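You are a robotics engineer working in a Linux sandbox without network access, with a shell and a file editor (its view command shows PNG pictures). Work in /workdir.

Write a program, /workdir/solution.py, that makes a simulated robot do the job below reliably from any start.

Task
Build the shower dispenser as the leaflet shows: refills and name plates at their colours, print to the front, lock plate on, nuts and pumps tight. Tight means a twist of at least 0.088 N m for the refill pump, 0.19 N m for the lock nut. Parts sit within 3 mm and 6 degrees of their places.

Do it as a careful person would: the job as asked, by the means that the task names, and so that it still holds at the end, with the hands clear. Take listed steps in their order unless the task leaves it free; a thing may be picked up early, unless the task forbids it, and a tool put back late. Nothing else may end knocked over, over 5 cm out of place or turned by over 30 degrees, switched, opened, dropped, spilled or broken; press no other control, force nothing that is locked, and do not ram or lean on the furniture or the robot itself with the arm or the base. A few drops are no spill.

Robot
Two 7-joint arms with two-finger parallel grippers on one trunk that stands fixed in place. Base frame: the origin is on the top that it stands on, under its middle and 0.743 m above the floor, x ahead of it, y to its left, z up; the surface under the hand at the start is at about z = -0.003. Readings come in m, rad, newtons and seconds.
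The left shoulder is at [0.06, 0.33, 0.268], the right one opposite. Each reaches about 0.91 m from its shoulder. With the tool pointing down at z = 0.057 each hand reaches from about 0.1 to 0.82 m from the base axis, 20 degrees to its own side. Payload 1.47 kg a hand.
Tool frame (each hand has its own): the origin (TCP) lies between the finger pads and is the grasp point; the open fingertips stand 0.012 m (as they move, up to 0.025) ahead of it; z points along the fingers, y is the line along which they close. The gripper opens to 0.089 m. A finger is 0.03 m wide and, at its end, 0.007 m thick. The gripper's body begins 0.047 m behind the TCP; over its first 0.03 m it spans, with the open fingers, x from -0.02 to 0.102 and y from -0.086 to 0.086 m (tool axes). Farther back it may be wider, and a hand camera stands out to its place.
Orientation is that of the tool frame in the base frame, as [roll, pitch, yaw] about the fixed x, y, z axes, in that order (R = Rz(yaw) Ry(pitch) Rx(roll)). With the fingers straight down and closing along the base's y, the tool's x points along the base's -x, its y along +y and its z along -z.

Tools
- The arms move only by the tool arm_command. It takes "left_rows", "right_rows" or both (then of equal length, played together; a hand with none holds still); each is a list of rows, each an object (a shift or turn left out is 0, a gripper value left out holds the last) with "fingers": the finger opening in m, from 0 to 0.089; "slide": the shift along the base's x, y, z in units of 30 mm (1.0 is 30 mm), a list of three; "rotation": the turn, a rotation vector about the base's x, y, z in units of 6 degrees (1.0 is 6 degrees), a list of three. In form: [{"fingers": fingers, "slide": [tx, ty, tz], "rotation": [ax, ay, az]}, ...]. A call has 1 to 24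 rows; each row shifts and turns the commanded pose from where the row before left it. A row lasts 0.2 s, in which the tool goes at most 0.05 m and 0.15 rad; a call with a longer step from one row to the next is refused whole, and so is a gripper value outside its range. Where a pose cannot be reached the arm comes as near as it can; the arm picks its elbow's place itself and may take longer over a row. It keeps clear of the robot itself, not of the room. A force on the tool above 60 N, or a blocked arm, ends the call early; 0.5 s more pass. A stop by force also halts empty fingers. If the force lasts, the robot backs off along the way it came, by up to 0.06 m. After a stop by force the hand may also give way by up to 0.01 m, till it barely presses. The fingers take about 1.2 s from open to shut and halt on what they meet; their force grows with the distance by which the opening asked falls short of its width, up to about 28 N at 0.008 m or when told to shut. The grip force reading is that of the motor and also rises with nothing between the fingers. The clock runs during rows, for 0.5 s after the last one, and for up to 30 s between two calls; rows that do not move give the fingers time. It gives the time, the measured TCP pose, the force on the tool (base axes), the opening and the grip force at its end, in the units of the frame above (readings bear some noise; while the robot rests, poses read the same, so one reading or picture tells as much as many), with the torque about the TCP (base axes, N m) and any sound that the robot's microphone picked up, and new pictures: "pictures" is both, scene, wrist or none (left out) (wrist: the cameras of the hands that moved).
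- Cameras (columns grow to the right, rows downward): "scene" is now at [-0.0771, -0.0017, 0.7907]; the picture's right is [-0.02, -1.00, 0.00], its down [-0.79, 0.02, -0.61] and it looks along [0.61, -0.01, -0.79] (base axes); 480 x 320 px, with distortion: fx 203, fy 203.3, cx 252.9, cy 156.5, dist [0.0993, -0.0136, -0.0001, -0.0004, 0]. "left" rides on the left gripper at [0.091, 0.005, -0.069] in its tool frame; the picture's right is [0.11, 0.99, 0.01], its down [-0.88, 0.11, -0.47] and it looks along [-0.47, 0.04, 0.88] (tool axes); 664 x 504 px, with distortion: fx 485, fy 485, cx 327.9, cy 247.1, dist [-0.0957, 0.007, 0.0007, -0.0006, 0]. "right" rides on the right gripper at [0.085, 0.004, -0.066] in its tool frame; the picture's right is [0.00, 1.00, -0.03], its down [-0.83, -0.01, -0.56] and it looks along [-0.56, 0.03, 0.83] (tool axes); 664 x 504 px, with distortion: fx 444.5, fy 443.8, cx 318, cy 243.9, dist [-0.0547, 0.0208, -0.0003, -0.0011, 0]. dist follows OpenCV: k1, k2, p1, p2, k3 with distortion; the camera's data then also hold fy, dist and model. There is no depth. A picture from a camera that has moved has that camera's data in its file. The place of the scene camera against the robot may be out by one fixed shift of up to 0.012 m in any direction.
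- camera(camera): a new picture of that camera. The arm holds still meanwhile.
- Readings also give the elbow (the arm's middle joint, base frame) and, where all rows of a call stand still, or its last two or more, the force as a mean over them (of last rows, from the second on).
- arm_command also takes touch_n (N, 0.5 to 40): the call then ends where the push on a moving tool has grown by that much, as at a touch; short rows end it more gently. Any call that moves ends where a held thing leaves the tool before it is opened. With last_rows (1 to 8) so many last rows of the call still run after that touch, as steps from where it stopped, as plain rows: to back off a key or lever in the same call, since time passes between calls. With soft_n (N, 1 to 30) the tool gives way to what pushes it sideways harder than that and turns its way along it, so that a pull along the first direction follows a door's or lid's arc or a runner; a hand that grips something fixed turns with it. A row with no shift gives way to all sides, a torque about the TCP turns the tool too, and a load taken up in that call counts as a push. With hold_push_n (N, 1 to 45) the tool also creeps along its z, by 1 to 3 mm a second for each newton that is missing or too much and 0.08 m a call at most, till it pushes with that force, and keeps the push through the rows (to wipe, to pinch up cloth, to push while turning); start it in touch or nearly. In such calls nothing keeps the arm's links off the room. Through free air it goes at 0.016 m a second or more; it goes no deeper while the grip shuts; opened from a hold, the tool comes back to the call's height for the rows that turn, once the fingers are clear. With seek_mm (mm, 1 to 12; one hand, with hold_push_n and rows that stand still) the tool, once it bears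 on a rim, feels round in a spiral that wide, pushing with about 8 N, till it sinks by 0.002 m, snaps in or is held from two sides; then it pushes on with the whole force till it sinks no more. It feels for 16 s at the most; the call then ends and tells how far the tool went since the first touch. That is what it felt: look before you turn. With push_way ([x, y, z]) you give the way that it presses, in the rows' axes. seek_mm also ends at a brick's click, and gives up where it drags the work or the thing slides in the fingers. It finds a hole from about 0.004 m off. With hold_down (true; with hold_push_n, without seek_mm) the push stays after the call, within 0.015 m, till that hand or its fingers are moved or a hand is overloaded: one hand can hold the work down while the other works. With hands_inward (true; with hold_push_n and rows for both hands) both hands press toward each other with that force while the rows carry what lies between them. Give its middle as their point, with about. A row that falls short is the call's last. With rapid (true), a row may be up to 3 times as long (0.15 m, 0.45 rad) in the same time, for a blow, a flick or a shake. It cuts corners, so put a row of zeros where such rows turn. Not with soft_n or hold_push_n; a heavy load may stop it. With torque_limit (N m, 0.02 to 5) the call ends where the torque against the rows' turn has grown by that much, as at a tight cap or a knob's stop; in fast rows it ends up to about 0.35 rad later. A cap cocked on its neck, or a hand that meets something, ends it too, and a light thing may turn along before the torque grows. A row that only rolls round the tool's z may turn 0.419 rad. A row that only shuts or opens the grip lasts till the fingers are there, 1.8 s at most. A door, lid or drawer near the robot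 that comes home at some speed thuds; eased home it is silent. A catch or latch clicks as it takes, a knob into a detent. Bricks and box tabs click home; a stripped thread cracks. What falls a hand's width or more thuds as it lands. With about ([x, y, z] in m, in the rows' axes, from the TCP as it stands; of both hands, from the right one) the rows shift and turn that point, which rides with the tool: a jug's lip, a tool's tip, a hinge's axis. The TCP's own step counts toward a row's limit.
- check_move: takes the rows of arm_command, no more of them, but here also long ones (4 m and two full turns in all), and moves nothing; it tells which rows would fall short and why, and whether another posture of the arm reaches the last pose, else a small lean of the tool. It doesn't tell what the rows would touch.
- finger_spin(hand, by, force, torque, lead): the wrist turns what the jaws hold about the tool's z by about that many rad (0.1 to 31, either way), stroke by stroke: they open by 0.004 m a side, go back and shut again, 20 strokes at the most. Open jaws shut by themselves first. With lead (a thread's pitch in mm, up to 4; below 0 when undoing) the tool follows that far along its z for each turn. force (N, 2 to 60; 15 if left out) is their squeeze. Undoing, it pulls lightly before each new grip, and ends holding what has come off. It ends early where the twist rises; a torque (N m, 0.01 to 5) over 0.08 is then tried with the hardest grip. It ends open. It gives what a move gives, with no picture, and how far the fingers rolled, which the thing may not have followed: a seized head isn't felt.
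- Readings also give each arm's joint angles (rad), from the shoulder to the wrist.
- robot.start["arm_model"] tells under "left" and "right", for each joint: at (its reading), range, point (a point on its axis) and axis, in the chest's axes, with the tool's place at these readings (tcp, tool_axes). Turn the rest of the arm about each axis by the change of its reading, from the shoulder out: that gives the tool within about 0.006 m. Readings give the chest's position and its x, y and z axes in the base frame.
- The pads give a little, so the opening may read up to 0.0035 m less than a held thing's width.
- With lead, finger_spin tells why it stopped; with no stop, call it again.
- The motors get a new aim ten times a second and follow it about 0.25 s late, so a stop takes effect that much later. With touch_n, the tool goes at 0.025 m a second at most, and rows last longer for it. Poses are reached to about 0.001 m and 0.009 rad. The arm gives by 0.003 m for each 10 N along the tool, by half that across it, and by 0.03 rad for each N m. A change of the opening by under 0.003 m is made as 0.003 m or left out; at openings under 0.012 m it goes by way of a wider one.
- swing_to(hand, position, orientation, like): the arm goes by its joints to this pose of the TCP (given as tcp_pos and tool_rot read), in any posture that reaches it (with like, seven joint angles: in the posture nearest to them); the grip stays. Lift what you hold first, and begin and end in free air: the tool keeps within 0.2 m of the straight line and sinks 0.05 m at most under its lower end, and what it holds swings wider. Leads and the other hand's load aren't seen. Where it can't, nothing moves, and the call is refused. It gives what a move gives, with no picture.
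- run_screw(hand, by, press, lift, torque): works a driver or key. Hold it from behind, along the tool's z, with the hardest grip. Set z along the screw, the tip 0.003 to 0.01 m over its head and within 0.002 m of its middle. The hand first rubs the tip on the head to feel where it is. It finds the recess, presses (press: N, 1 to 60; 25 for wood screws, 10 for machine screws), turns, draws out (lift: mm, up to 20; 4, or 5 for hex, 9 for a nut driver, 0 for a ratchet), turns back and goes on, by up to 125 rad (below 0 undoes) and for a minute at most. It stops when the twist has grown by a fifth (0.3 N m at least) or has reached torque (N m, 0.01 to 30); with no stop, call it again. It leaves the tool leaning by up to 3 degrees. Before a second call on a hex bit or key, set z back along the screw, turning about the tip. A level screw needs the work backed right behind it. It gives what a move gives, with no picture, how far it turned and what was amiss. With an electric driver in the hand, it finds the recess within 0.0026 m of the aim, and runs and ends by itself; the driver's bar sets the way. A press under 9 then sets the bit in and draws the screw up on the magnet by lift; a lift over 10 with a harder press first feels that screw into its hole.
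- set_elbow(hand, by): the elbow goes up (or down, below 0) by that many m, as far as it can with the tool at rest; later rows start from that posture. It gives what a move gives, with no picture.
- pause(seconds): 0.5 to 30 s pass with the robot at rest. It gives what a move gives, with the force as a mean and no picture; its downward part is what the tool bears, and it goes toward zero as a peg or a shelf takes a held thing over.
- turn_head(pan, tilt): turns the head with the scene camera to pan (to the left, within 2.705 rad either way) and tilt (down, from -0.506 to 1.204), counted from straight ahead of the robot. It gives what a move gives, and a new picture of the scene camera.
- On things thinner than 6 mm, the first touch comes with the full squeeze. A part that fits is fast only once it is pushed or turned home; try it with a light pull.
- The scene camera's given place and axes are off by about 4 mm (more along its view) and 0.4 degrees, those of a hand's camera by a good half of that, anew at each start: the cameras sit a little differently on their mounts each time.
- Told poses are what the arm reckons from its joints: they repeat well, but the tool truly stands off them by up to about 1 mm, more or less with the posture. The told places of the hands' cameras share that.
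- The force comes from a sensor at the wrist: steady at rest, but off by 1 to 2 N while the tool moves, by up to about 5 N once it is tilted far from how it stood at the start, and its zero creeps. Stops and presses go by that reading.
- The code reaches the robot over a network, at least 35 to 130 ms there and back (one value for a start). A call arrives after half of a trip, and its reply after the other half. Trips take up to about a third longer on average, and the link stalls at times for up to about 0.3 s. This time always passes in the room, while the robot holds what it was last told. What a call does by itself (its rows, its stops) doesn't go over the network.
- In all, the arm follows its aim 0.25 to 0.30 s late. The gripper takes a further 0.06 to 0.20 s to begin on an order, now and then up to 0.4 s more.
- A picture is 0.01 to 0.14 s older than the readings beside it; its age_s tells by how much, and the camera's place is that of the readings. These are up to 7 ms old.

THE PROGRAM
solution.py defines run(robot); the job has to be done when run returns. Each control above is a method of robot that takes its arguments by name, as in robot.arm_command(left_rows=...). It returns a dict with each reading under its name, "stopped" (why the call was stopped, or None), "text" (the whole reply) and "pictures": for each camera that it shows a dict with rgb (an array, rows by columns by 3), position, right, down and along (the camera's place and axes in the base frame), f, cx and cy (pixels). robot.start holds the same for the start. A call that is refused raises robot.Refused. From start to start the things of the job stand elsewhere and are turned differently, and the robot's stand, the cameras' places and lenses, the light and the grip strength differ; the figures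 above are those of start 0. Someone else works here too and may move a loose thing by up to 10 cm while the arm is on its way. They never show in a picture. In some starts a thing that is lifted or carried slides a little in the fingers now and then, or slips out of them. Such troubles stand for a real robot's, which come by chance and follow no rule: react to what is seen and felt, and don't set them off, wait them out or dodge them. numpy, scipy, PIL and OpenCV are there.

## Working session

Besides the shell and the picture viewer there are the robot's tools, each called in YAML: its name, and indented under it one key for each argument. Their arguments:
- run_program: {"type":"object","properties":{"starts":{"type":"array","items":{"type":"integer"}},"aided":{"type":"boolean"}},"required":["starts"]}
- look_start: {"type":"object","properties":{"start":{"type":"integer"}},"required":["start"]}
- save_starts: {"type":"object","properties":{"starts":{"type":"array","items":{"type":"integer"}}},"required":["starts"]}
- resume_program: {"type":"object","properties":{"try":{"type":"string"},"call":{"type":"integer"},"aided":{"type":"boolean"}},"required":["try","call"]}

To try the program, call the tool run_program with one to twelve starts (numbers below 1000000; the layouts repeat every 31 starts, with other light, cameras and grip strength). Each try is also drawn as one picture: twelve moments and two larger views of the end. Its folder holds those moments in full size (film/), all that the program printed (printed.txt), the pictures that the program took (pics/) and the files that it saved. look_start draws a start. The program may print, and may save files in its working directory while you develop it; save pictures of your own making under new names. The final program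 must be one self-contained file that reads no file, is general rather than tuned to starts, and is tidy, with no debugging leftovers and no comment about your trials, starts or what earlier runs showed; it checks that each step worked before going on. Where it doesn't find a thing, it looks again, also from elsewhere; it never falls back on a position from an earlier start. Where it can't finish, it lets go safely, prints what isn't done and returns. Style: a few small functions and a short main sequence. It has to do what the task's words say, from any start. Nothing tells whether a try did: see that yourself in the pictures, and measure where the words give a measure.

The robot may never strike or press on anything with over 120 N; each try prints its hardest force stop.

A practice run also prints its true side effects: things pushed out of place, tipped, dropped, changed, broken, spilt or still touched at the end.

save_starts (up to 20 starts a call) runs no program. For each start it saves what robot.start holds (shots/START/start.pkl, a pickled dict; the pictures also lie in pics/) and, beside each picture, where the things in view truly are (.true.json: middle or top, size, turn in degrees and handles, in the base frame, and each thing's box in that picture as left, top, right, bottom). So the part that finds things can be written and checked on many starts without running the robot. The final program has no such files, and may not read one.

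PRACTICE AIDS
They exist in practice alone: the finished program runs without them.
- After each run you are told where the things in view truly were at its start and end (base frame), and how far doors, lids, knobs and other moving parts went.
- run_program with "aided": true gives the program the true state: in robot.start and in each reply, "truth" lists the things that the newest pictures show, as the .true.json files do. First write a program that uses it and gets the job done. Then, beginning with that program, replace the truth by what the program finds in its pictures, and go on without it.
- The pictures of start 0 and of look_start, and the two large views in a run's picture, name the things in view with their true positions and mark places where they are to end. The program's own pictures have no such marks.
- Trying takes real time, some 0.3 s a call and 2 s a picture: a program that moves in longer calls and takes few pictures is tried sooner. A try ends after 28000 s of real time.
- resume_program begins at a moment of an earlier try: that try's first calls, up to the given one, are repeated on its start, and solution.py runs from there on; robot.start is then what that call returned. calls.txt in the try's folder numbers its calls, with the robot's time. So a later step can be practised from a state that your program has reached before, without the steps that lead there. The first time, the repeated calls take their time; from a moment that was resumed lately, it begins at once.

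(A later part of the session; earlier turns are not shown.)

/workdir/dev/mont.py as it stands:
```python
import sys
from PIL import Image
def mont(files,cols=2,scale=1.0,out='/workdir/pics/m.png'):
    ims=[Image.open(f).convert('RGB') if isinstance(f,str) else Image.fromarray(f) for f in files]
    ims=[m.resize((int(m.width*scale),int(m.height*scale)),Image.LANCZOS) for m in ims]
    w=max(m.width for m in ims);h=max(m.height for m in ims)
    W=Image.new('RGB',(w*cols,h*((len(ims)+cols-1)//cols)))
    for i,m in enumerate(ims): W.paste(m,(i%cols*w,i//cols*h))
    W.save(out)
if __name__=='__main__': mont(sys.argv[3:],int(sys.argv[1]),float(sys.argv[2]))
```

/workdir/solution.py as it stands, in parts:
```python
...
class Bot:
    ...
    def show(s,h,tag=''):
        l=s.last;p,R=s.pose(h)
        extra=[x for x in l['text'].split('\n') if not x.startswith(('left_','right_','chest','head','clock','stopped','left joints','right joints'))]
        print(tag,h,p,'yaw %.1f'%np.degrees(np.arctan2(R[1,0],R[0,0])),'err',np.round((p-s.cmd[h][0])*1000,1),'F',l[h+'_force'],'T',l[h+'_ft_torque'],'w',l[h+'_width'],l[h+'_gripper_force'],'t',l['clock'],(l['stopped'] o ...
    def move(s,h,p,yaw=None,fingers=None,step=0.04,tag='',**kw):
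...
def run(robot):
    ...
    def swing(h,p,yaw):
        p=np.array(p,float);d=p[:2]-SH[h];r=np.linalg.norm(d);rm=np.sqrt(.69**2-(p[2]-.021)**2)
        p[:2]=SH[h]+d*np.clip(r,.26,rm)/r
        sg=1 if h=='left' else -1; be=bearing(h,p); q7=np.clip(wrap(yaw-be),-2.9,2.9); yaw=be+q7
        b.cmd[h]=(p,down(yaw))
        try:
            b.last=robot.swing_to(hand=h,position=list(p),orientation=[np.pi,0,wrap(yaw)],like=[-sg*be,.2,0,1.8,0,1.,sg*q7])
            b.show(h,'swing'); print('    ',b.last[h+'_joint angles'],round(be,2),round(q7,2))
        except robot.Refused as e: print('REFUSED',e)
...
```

run_program:
  starts: [1,2]
  aided: true

```text
start 1: the program ran to its end; ended at 92 s after 61 calls; force stops 0; side effects: none; picture: runs/018_start1/film.png
truly, at the start (base frame, m): dispenser stand middle [0.515, -0.001, 0.064], turned -89.0 degrees; shampoo refill middle [0.466, -0.318, 0.06], turned 17.0 degrees; shampoo plate middle [0.379, -0.206, 0.015], turned -105.0 degrees; conditioner refill middle [0.38, -0.311, 0.06], turned -144.0 degrees; conditioner plate middle [0.472, -0.225, 0.015], turned -81.0 degrees; body wash refill middle [0.552, -0.317, 0.06], turned 103.0 degrees; body wash plate middle [0.557, -0.205, 0.015], turned -104.0 degrees; lock plate middle [0.503, 0.334, 0.014], turned -7.0 degrees; lock nut middle [0.573, 0.276, 0.006], turned -1.0 degrees; lock nut middle [0.461, 0.246, 0.006], turned 134.0 degrees; refill pump middle [0.622, 0.237, 0.049], turned 107.0 degrees; refill pump middle [0.54, 0.211, 0.049], turned 76.0 degrees; refill pump middle [0.458, 0.185, 0.049], turned 107.0 degrees; bottle tray middle [0.486, -0.27, 0.002], turned 91.0 degrees; pump tray middle [0.518, 0.268, 0.03], turned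 107.0 degrees; shower dispenser leaflet middle [0.179, 0.022, 0.127], turned 87.0 degrees
truly, at the end (base frame, m): dispenser stand middle [0.515, -0.001, 0.064], turned -89.0 degrees; shampoo refill middle [0.466, -0.318, 0.06], turned 17.0 degrees; shampoo plate middle [0.379, -0.206, 0.015], turned -105.0 degrees; conditioner refill middle [0.38, -0.311, 0.06], turned -144.0 degrees; conditioner plate middle [0.472, -0.225, 0.015], turned -81.0 degrees; body wash refill middle [0.552, -0.317, 0.06], turned 103.0 degrees; body wash plate middle [0.557, -0.205, 0.015], turned -104.0 degrees; lock plate middle [0.503, 0.334, 0.014], turned -7.0 degrees; lock nut middle [0.573, 0.276, 0.006], turned -1.0 degrees; lock nut middle [0.461, 0.246, 0.006], turned 134.0 degrees; refill pump middle [0.622, 0.237, 0.049], turned 107.0 degrees; refill pump middle [0.54, 0.211, 0.049], turned 76.0 degrees; refill pump middle [0.458, 0.185, 0.049], turned 107.0 degrees; yellow t-shirt middle [0.315, -0.486, 0.027], its own corners (two of the hem, then the upper outer ends) [[0.312, -0.407, -0.004], [0.319, -0.479, -0.004], [0.215, -0.533, -0.004], [0.393, -0.433, -0.004]], the middle of its top edge [0.29, -0.569, 0.0], 20% lying open; bottle tray middle [0.486, -0.27, 0.002], turned 91.0 degrees
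r [-0.2 -0.7 -0.1] F [-0.1, -0.2, 0.1] T [0.02, -0.02, 0.0] w 0.0888 0.0 t 58.8  []
     [0.805, 0.553, 0.082, 0.962, -0.044, 1.627, -0.7] -0.85 -0.72
swing left [ 0.4822 -0.008   0.2097] yaw -134.1 err [-0.6 -0.3 -0.3] F [0.1, -0.2, -0.3] T [0.03, 0.0, 0.01] w 0.0888 0.0 t 60.8  []
     [0.607, 0.251, 0.075, 1.778, -0.017, 1.112, -1.655] -0.67 -1.66
swing left [ 0.5215 -0.0336  0.2094] yaw -44.1 err [-0.2 -0.4 -0.6] F [-0.2, 0.0, -0.2] T [0.0, -0.03, 0.01] w 0.0888 0.0 t 63.6  []
     [0.695, 0.414, -0.035, 1.55, 0.017, 1.182, -0.115] -0.67 -0.1
swing left [0.5478 0.0056 0.2098] yaw 46.1 err [ 0.6 -0.1 -0.2] F [0.1, 0.1, 0.0] T [-0.01, 0.0, 0.01] w 0.0888 0.2 t 66.2  []
     [0.648, 0.407, -0.075, 1.56, 0.035, 1.176, 1.37] -0.59 1.39
swing left [0.5079 0.0312 0.2105] yaw 132.4 err [-0.4 -0.   0.5] F [0.1, 0.2, 0.0] T [-0.03, 0.01, 0.01] w 0.0888 0.1 t 68.8  []
     [0.653, 0.239, -0.072, 1.794, 0.017, 1.105, 2.885] -0.59 2.9
swing left [0.5306 0.4064 0.3404] yaw 90.1 err [0.  0.1 0.4] F [0.2, 0.1, -0.1] T [-0.01, 0.02, 0.01] w 0.0888 0.0 t 71.4  []
     [0.108, -0.003, -0.267, 1.723, 0.0, 1.426, 1.414] 0.16 1.41
swing left [0.6366 0.2392 0.3397] yaw 0.0 err [ 0.3 -0.2 -0.3] F [0.0, 0.2, 0.0] T [-0.03, 0.0, 0.02] w 0.0888 0.1 t 74.5  []
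     [0.176, 0.401, -0.028, 1.196, 0.012, 1.543, 0.148] -0.16 0.16
swing left [0.469  0.1342 0.34  ] yaw -90.0 err [-0.4  0.5  0. ] F [0.2, -0.1, 0.0] T [0.02, 0.01, 0.01] w 0.0888 0.1 t 76.8  []
     [0.394, -0.084, 0.049, 1.812, 0.003, 1.415, -1.127] -0.45 -1.12
swing left [0.457  0.2448 0.2007] yaw -134.8 err [-0.1 -0.6  0.7] F [-0.1, 0.0, 0.0] T [0.0, -0.02, 0.01] w 0.0888 0.0 t 79.7  []
     [0.332, -0.182, -0.115, 2.318, -0.026, 1.002, -2.121] -0.21 -2.15
swing left [0.5148 0.2164 0.2001] yaw -45.2 err [ 0.2 -0.7  0.1] F [0.0, 0.0, -0.2] T [0.0, 0.0, 0.0] w 0.0888 0.0 t 82.3  []
     [0.278, 0.026, -0.035, 2.094, 0.005, 1.021, -0.548] -0.24 -0.54
swing left [0.5428 0.2748 0.2009] yaw 45.1 err [-0.1  0.2  0.9] F [-0.1, 0.0, 0.0] T [0.0, -0.02, 0.0] w 0.0888 0.0 t 84.8  []
     [0.23, 0.079, -0.12, 2.03, 0.014, 1.031, 0.892] -0.11 0.9
swing left [0.4854 0.3027 0.2005] yaw 135.1 err [ 0.  -0.2  0.5] F [0.1, 0.1, 0.2] T [-0.02, 0.01, 0.01] w 0.0888 0.2 t 87.4  []
     [-0.154, -0.113, 0.209, 2.244, 0.03, 1.009, 2.398] -0.06 2.42
swing left [0.3298 0.4999 0.3406] yaw 0.2 err [-0.2 -0.1  0.6] F [0.1, 0.1, 0.2] T [-0.01, 0.02, 0.0] w 0.0888 0.1 t 91.6  []
     [-0.531, -0.545, -0.023, 2.22, -0.012, 1.463, -0.545] 0.56 -0.56

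start 2: the program ran to its end; ended at 93 s after 61 calls; force stops 0; side effects: none; picture: runs/018_start2/film.png
truly, at the start (base frame, m): dispenser stand middle [0.522, -0.11, 0.064], turned 176.0 degrees; shampoo refill middle [0.38, -0.366, 0.06], turned -144.0 degrees; shampoo plate middle [0.465, -0.278, 0.014], turned -80.0 degrees; conditioner refill middle [0.568, -0.354, 0.06], turned -178.0 degrees; conditioner plate middle [0.387, -0.275, 0.014], turned 95.0 degrees; body wash refill middle [0.497, -0.367, 0.06], turned 43.0 degrees; body wash plate middle [0.554, -0.282, 0.014], turned 110.0 degrees; lock plate middle [0.528, 0.259, 0.012], turned -13.0 degrees; lock nut middle [0.554, 0.196, 0.005], turned -43.0 degrees; lock nut middle [0.473, 0.185, 0.005], turned 140.0 degrees; refill pump middle [0.596, 0.113, 0.049], turned 82.0 degrees; refill pump middle [0.508, 0.125, 0.049], turned 82.0 degrees; refill pump middle [0.42, 0.137, 0.049], turned 82.0 degrees; pump tray middle [0.513, 0.188, 0.03], turned 82.0 degrees; shower dispenser leaflet middle [0.192, 0.032, 0.126], turned 89.0 degrees; bottle tray middle [0.48, -0.32, 0.0], turned 95.0 degrees
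truly, at the end (base frame, m): dispenser stand middle [0.522, -0.11, 0.064], turned 176.0 degrees; shampoo refill middle [0.38, -0.366, 0.06], turned -144.0 degrees; shampoo plate middle [0.465, -0.278, 0.014], turned -80.0 degrees; conditioner refill middle [0.568, -0.354, 0.06], turned -178.0 degrees; conditioner plate middle [0.387, -0.275, 0.014], turned 95.0 degrees; body wash refill middle [0.497, -0.367, 0.06], turned 43.0 degrees; body wash plate middle [0.554, -0.282, 0.014], turned 110.0 degrees; lock plate middle [0.528, 0.259, 0.012], turned -13.0 degrees; lock nut middle [0.554, 0.196, 0.005], turned -43.0 degrees; lock nut middle [0.473, 0.185, 0.005], turned 140.0 degrees; refill pump middle [0.596, 0.113, 0.049], turned 82.0 degrees; refill pump middle [0.508, 0.125, 0.049], turned 82.0 degrees; refill pump middle [0.42, 0.137, 0.049], turned 82.0 degrees; yellow t-shirt middle [0.308, -0.559, 0.025], its own corners (two of the hem, then the upper outer ends) [[0.308, -0.479, -0.006], [0.313, -0.552, -0.006], [0.207, -0.602, -0.006], [0.388, -0.508, -0.006]], the middle of its top edge [0.281, -0.641, -0.002], 20% lying open; bottle tray middle [0.48, -0.32, 0.0], turned 95.0 degrees
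] T [0.02, -0.01, 0.01] w 0.0888 0.1 t 56.9  []
     [0.794, 0.557, 0.082, 0.956, -0.045, 1.63, -0.712] -0.84 -0.73
swing left [ 0.5102 -0.0813  0.2099] yaw 123.7 err [ 0.1 -0.6 -0.1] F [-0.3, -0.3, -0.4] T [0.03, -0.05, 0.02] w 0.0888 0.1 t 61.7  []
     [0.935, 0.51, -0.262, 1.419, 0.136, 1.232, 2.82] -0.74 2.9
swing left [ 0.4928 -0.1225  0.2095] yaw -139.0 err [ 0.1 -0.6 -0.5] F [-0.2, -0.6, -0.3] T [0.07, -0.05, 0.0] w 0.0888 0.1 t 67.5  []
     [0.752, 0.564, 0.08, 1.319, -0.045, 1.262, -1.592] -0.81 -1.62
swing left [ 0.5313 -0.1373  0.2096] yaw -49.1 err [-0.2 -0.4 -0.4] F [0.2, -0.4, -0.4] T [0.05, 0.02, 0.0] w 0.0888 0.1 t 70.0  []
     [0.78, 0.745, 0.002, 1.023, 0.0, 1.377, -0.077] -0.78 -0.07
swing left [ 0.5515 -0.0987  0.2101] yaw 41.0 err [ 0.2 -0.6  0.1] F [-0.1, -0.5, -0.4] T [0.06, -0.03, 0.0] w 0.0888 0.0 t 72.5  []
     [0.766, 0.681, -0.082, 1.131, 0.054, 1.332, 1.405] -0.72 1.43
swing left [0.524  0.4046 0.3403] yaw 90.0 err [-0.5  0.1  0.3] F [-0.3, -0.4, -0.1] T [0.05, -0.05, 0.0] w 0.0888 0.1 t 74.6  []
     [-0.052, -0.031, -0.105, 1.756, -0.003, 1.414, 1.414] 0.16 1.41
swing left [0.6346 0.2449 0.3406] yaw -0.1 err [ 0.1 -0.6  0.6] F [-0.3, -0.3, 0.0] T [0.01, -0.06, 0.01] w 0.0888 0.0 t 76.8  []
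     [0.134, 0.394, 0.017, 1.199, -0.007, 1.548, 0.15] -0.15 0.15
swing left [0.4751 0.1352 0.34  ] yaw -90.1 err [-0.4 -0.3  0. ] F [0.0, -0.6, -0.5] T [0.06, 0.0, 0.0] w 0.0888 0.0 t 79.1  []
     [0.353, -0.072, 0.082, 1.799, 0.009, 1.41, -1.141] -0.44 -1.13
swing left [0.4614 0.2377 0.1999] yaw -134.9 err [ 0.2 -0.5 -0.1] F [0.0, -0.2, -0.4] T [0.01, -0.01, 0.0] w 0.0888 0.0 t 81.1  []
     [0.293, -0.157, -0.065, 2.295, -0.014, 1.005, -2.117] -0.22 -2.13
swing left [0.522  0.221  0.1996] yaw -45.1 err [ 0.2 -0.2 -0.4] F [-0.5, -0.5, -0.2] T [0.06, -0.07, 0.01] w 0.0888 0.0 t 83.7  []
     [0.244, 0.047, -0.012, 2.072, 0.0, 1.025, -0.555] -0.23 -0.55
swing left [0.5388 0.2817 0.1996] yaw 45.1 err [ 0.  -0.1 -0.4] F [-0.6, -0.5, -0.2] T [0.05, -0.09, 0.0] w 0.0888 0.1 t 86.1  []
     [0.202, 0.066, -0.105, 2.047, 0.009, 1.028, 0.88] -0.1 0.89
swing left [0.4781 0.2983 0.2   ] yaw 135.2 err [-0.1 -0.5  0. ] F [-0.2, -0.4, -0.3] T [0.06, -0.04, 0.01] w 0.0888 0.0 t 88.7  []
     [-0.171, -0.14, 0.239, 2.274, 0.038, 1.002, 2.405] -0.07 2.43
swing left [0.3303 0.4995 0.3404] yaw 0.1 err [ 0.3 -0.5  0.4] F [0.0, -0.6, -0.4] T [0.07, -0.01, 0.01] w 0.0888 0.0 t 92.8  []
     [-0.531, -0.541, -0.023, 2.218, -0.01, 1.463, -0.546] 0.56 -0.56
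```

```bash
cd /workdir; grep -c REFUSED runs/018*/printed.txt; python3 dev/mont.py 4 0.6 $(ls runs/018_start1/pics/*right.png | tail -14) $(ls runs/018_start1/pics/*left.png | tail -2)
```

```text
runs/018_start1/printed.txt:0
runs/018_start2/printed.txt:0
```

View /workdir/pics/m.png

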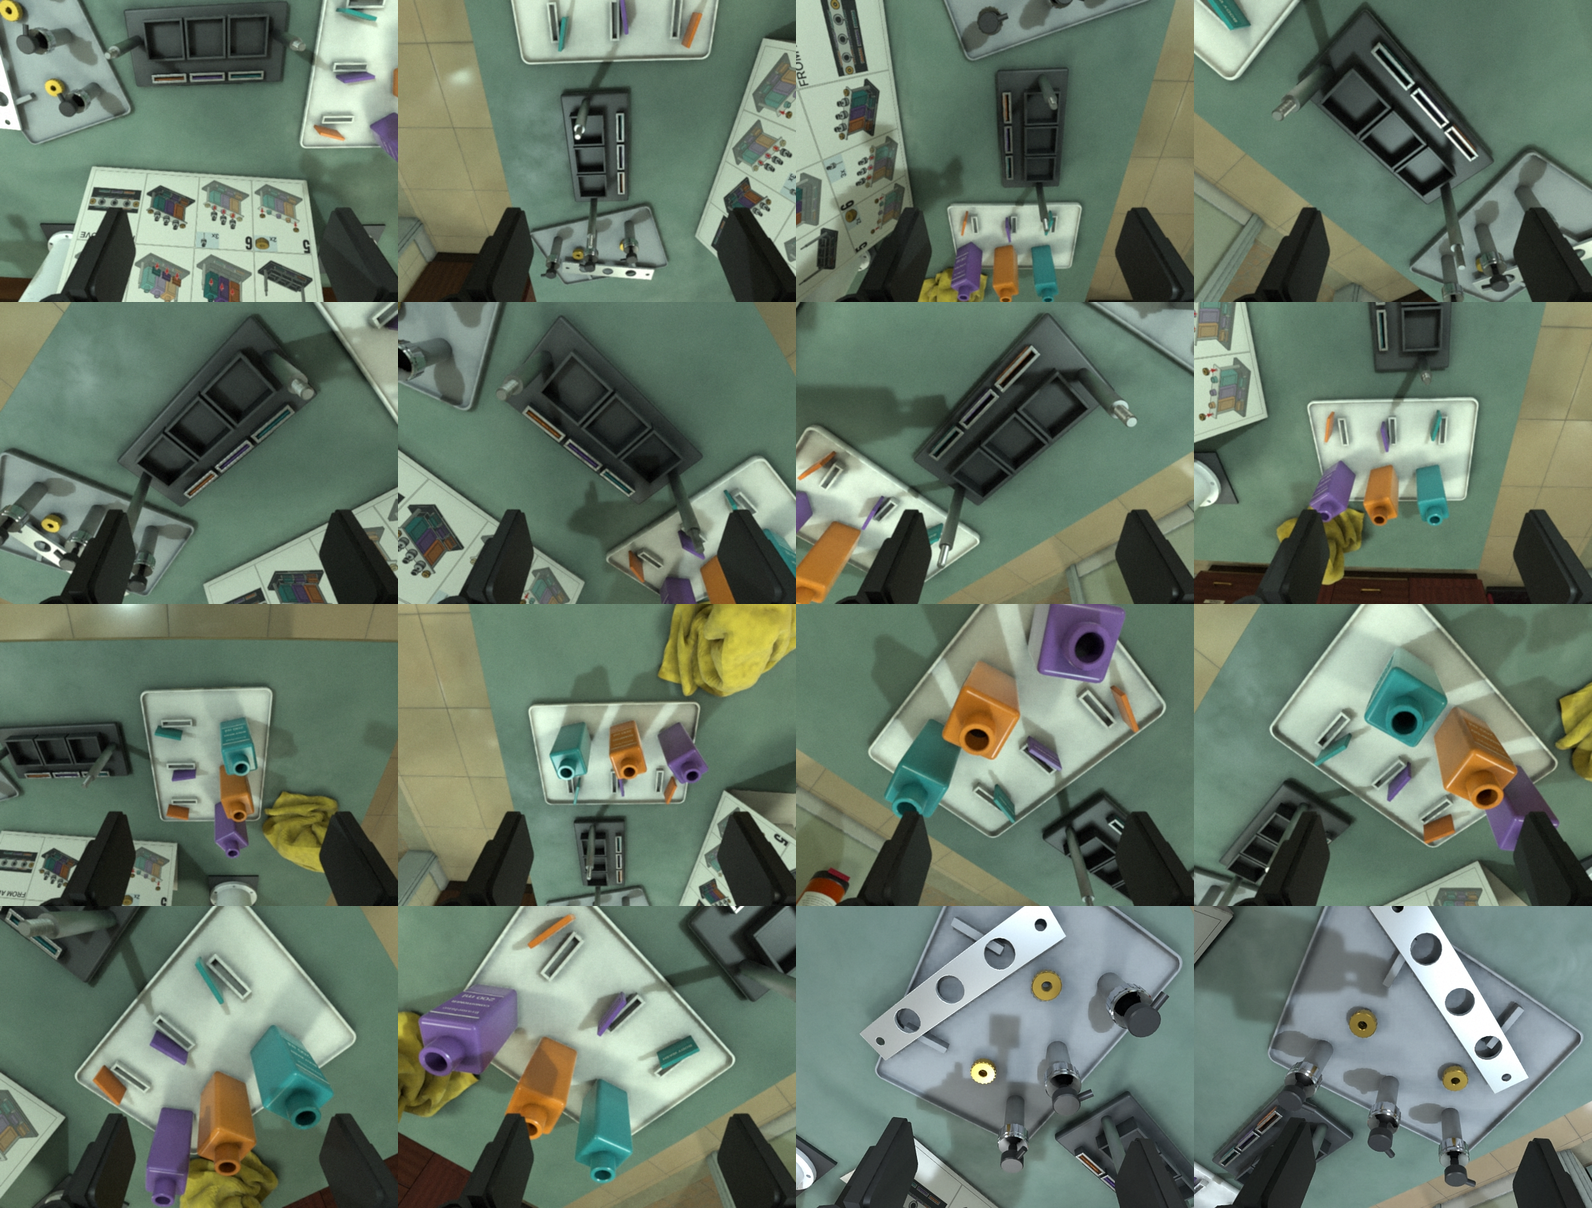

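```bash
cd /workdir && sed -i "s/b.show(h,'swing'); print('    ',b.last\[h+'_joint angles'\],round(be,2),round(q7,2))/assert not b.last['stopped']/; s/^        print(tag,h,p,'yaw/        if 0: print(tag,h,p,'yaw/" solution.py && grep -n "assert not\|if 0" solution.py | cut -c1-100; cp solution.py dev/survey.py
```

```text
21:        if 0: print(tag,h,p,'yaw %.1f'%np.degrees(np.arctan2(R[1,0],R[0,0])),'err',np.round((p-s.
75:            assert not b.last['stopped']
```

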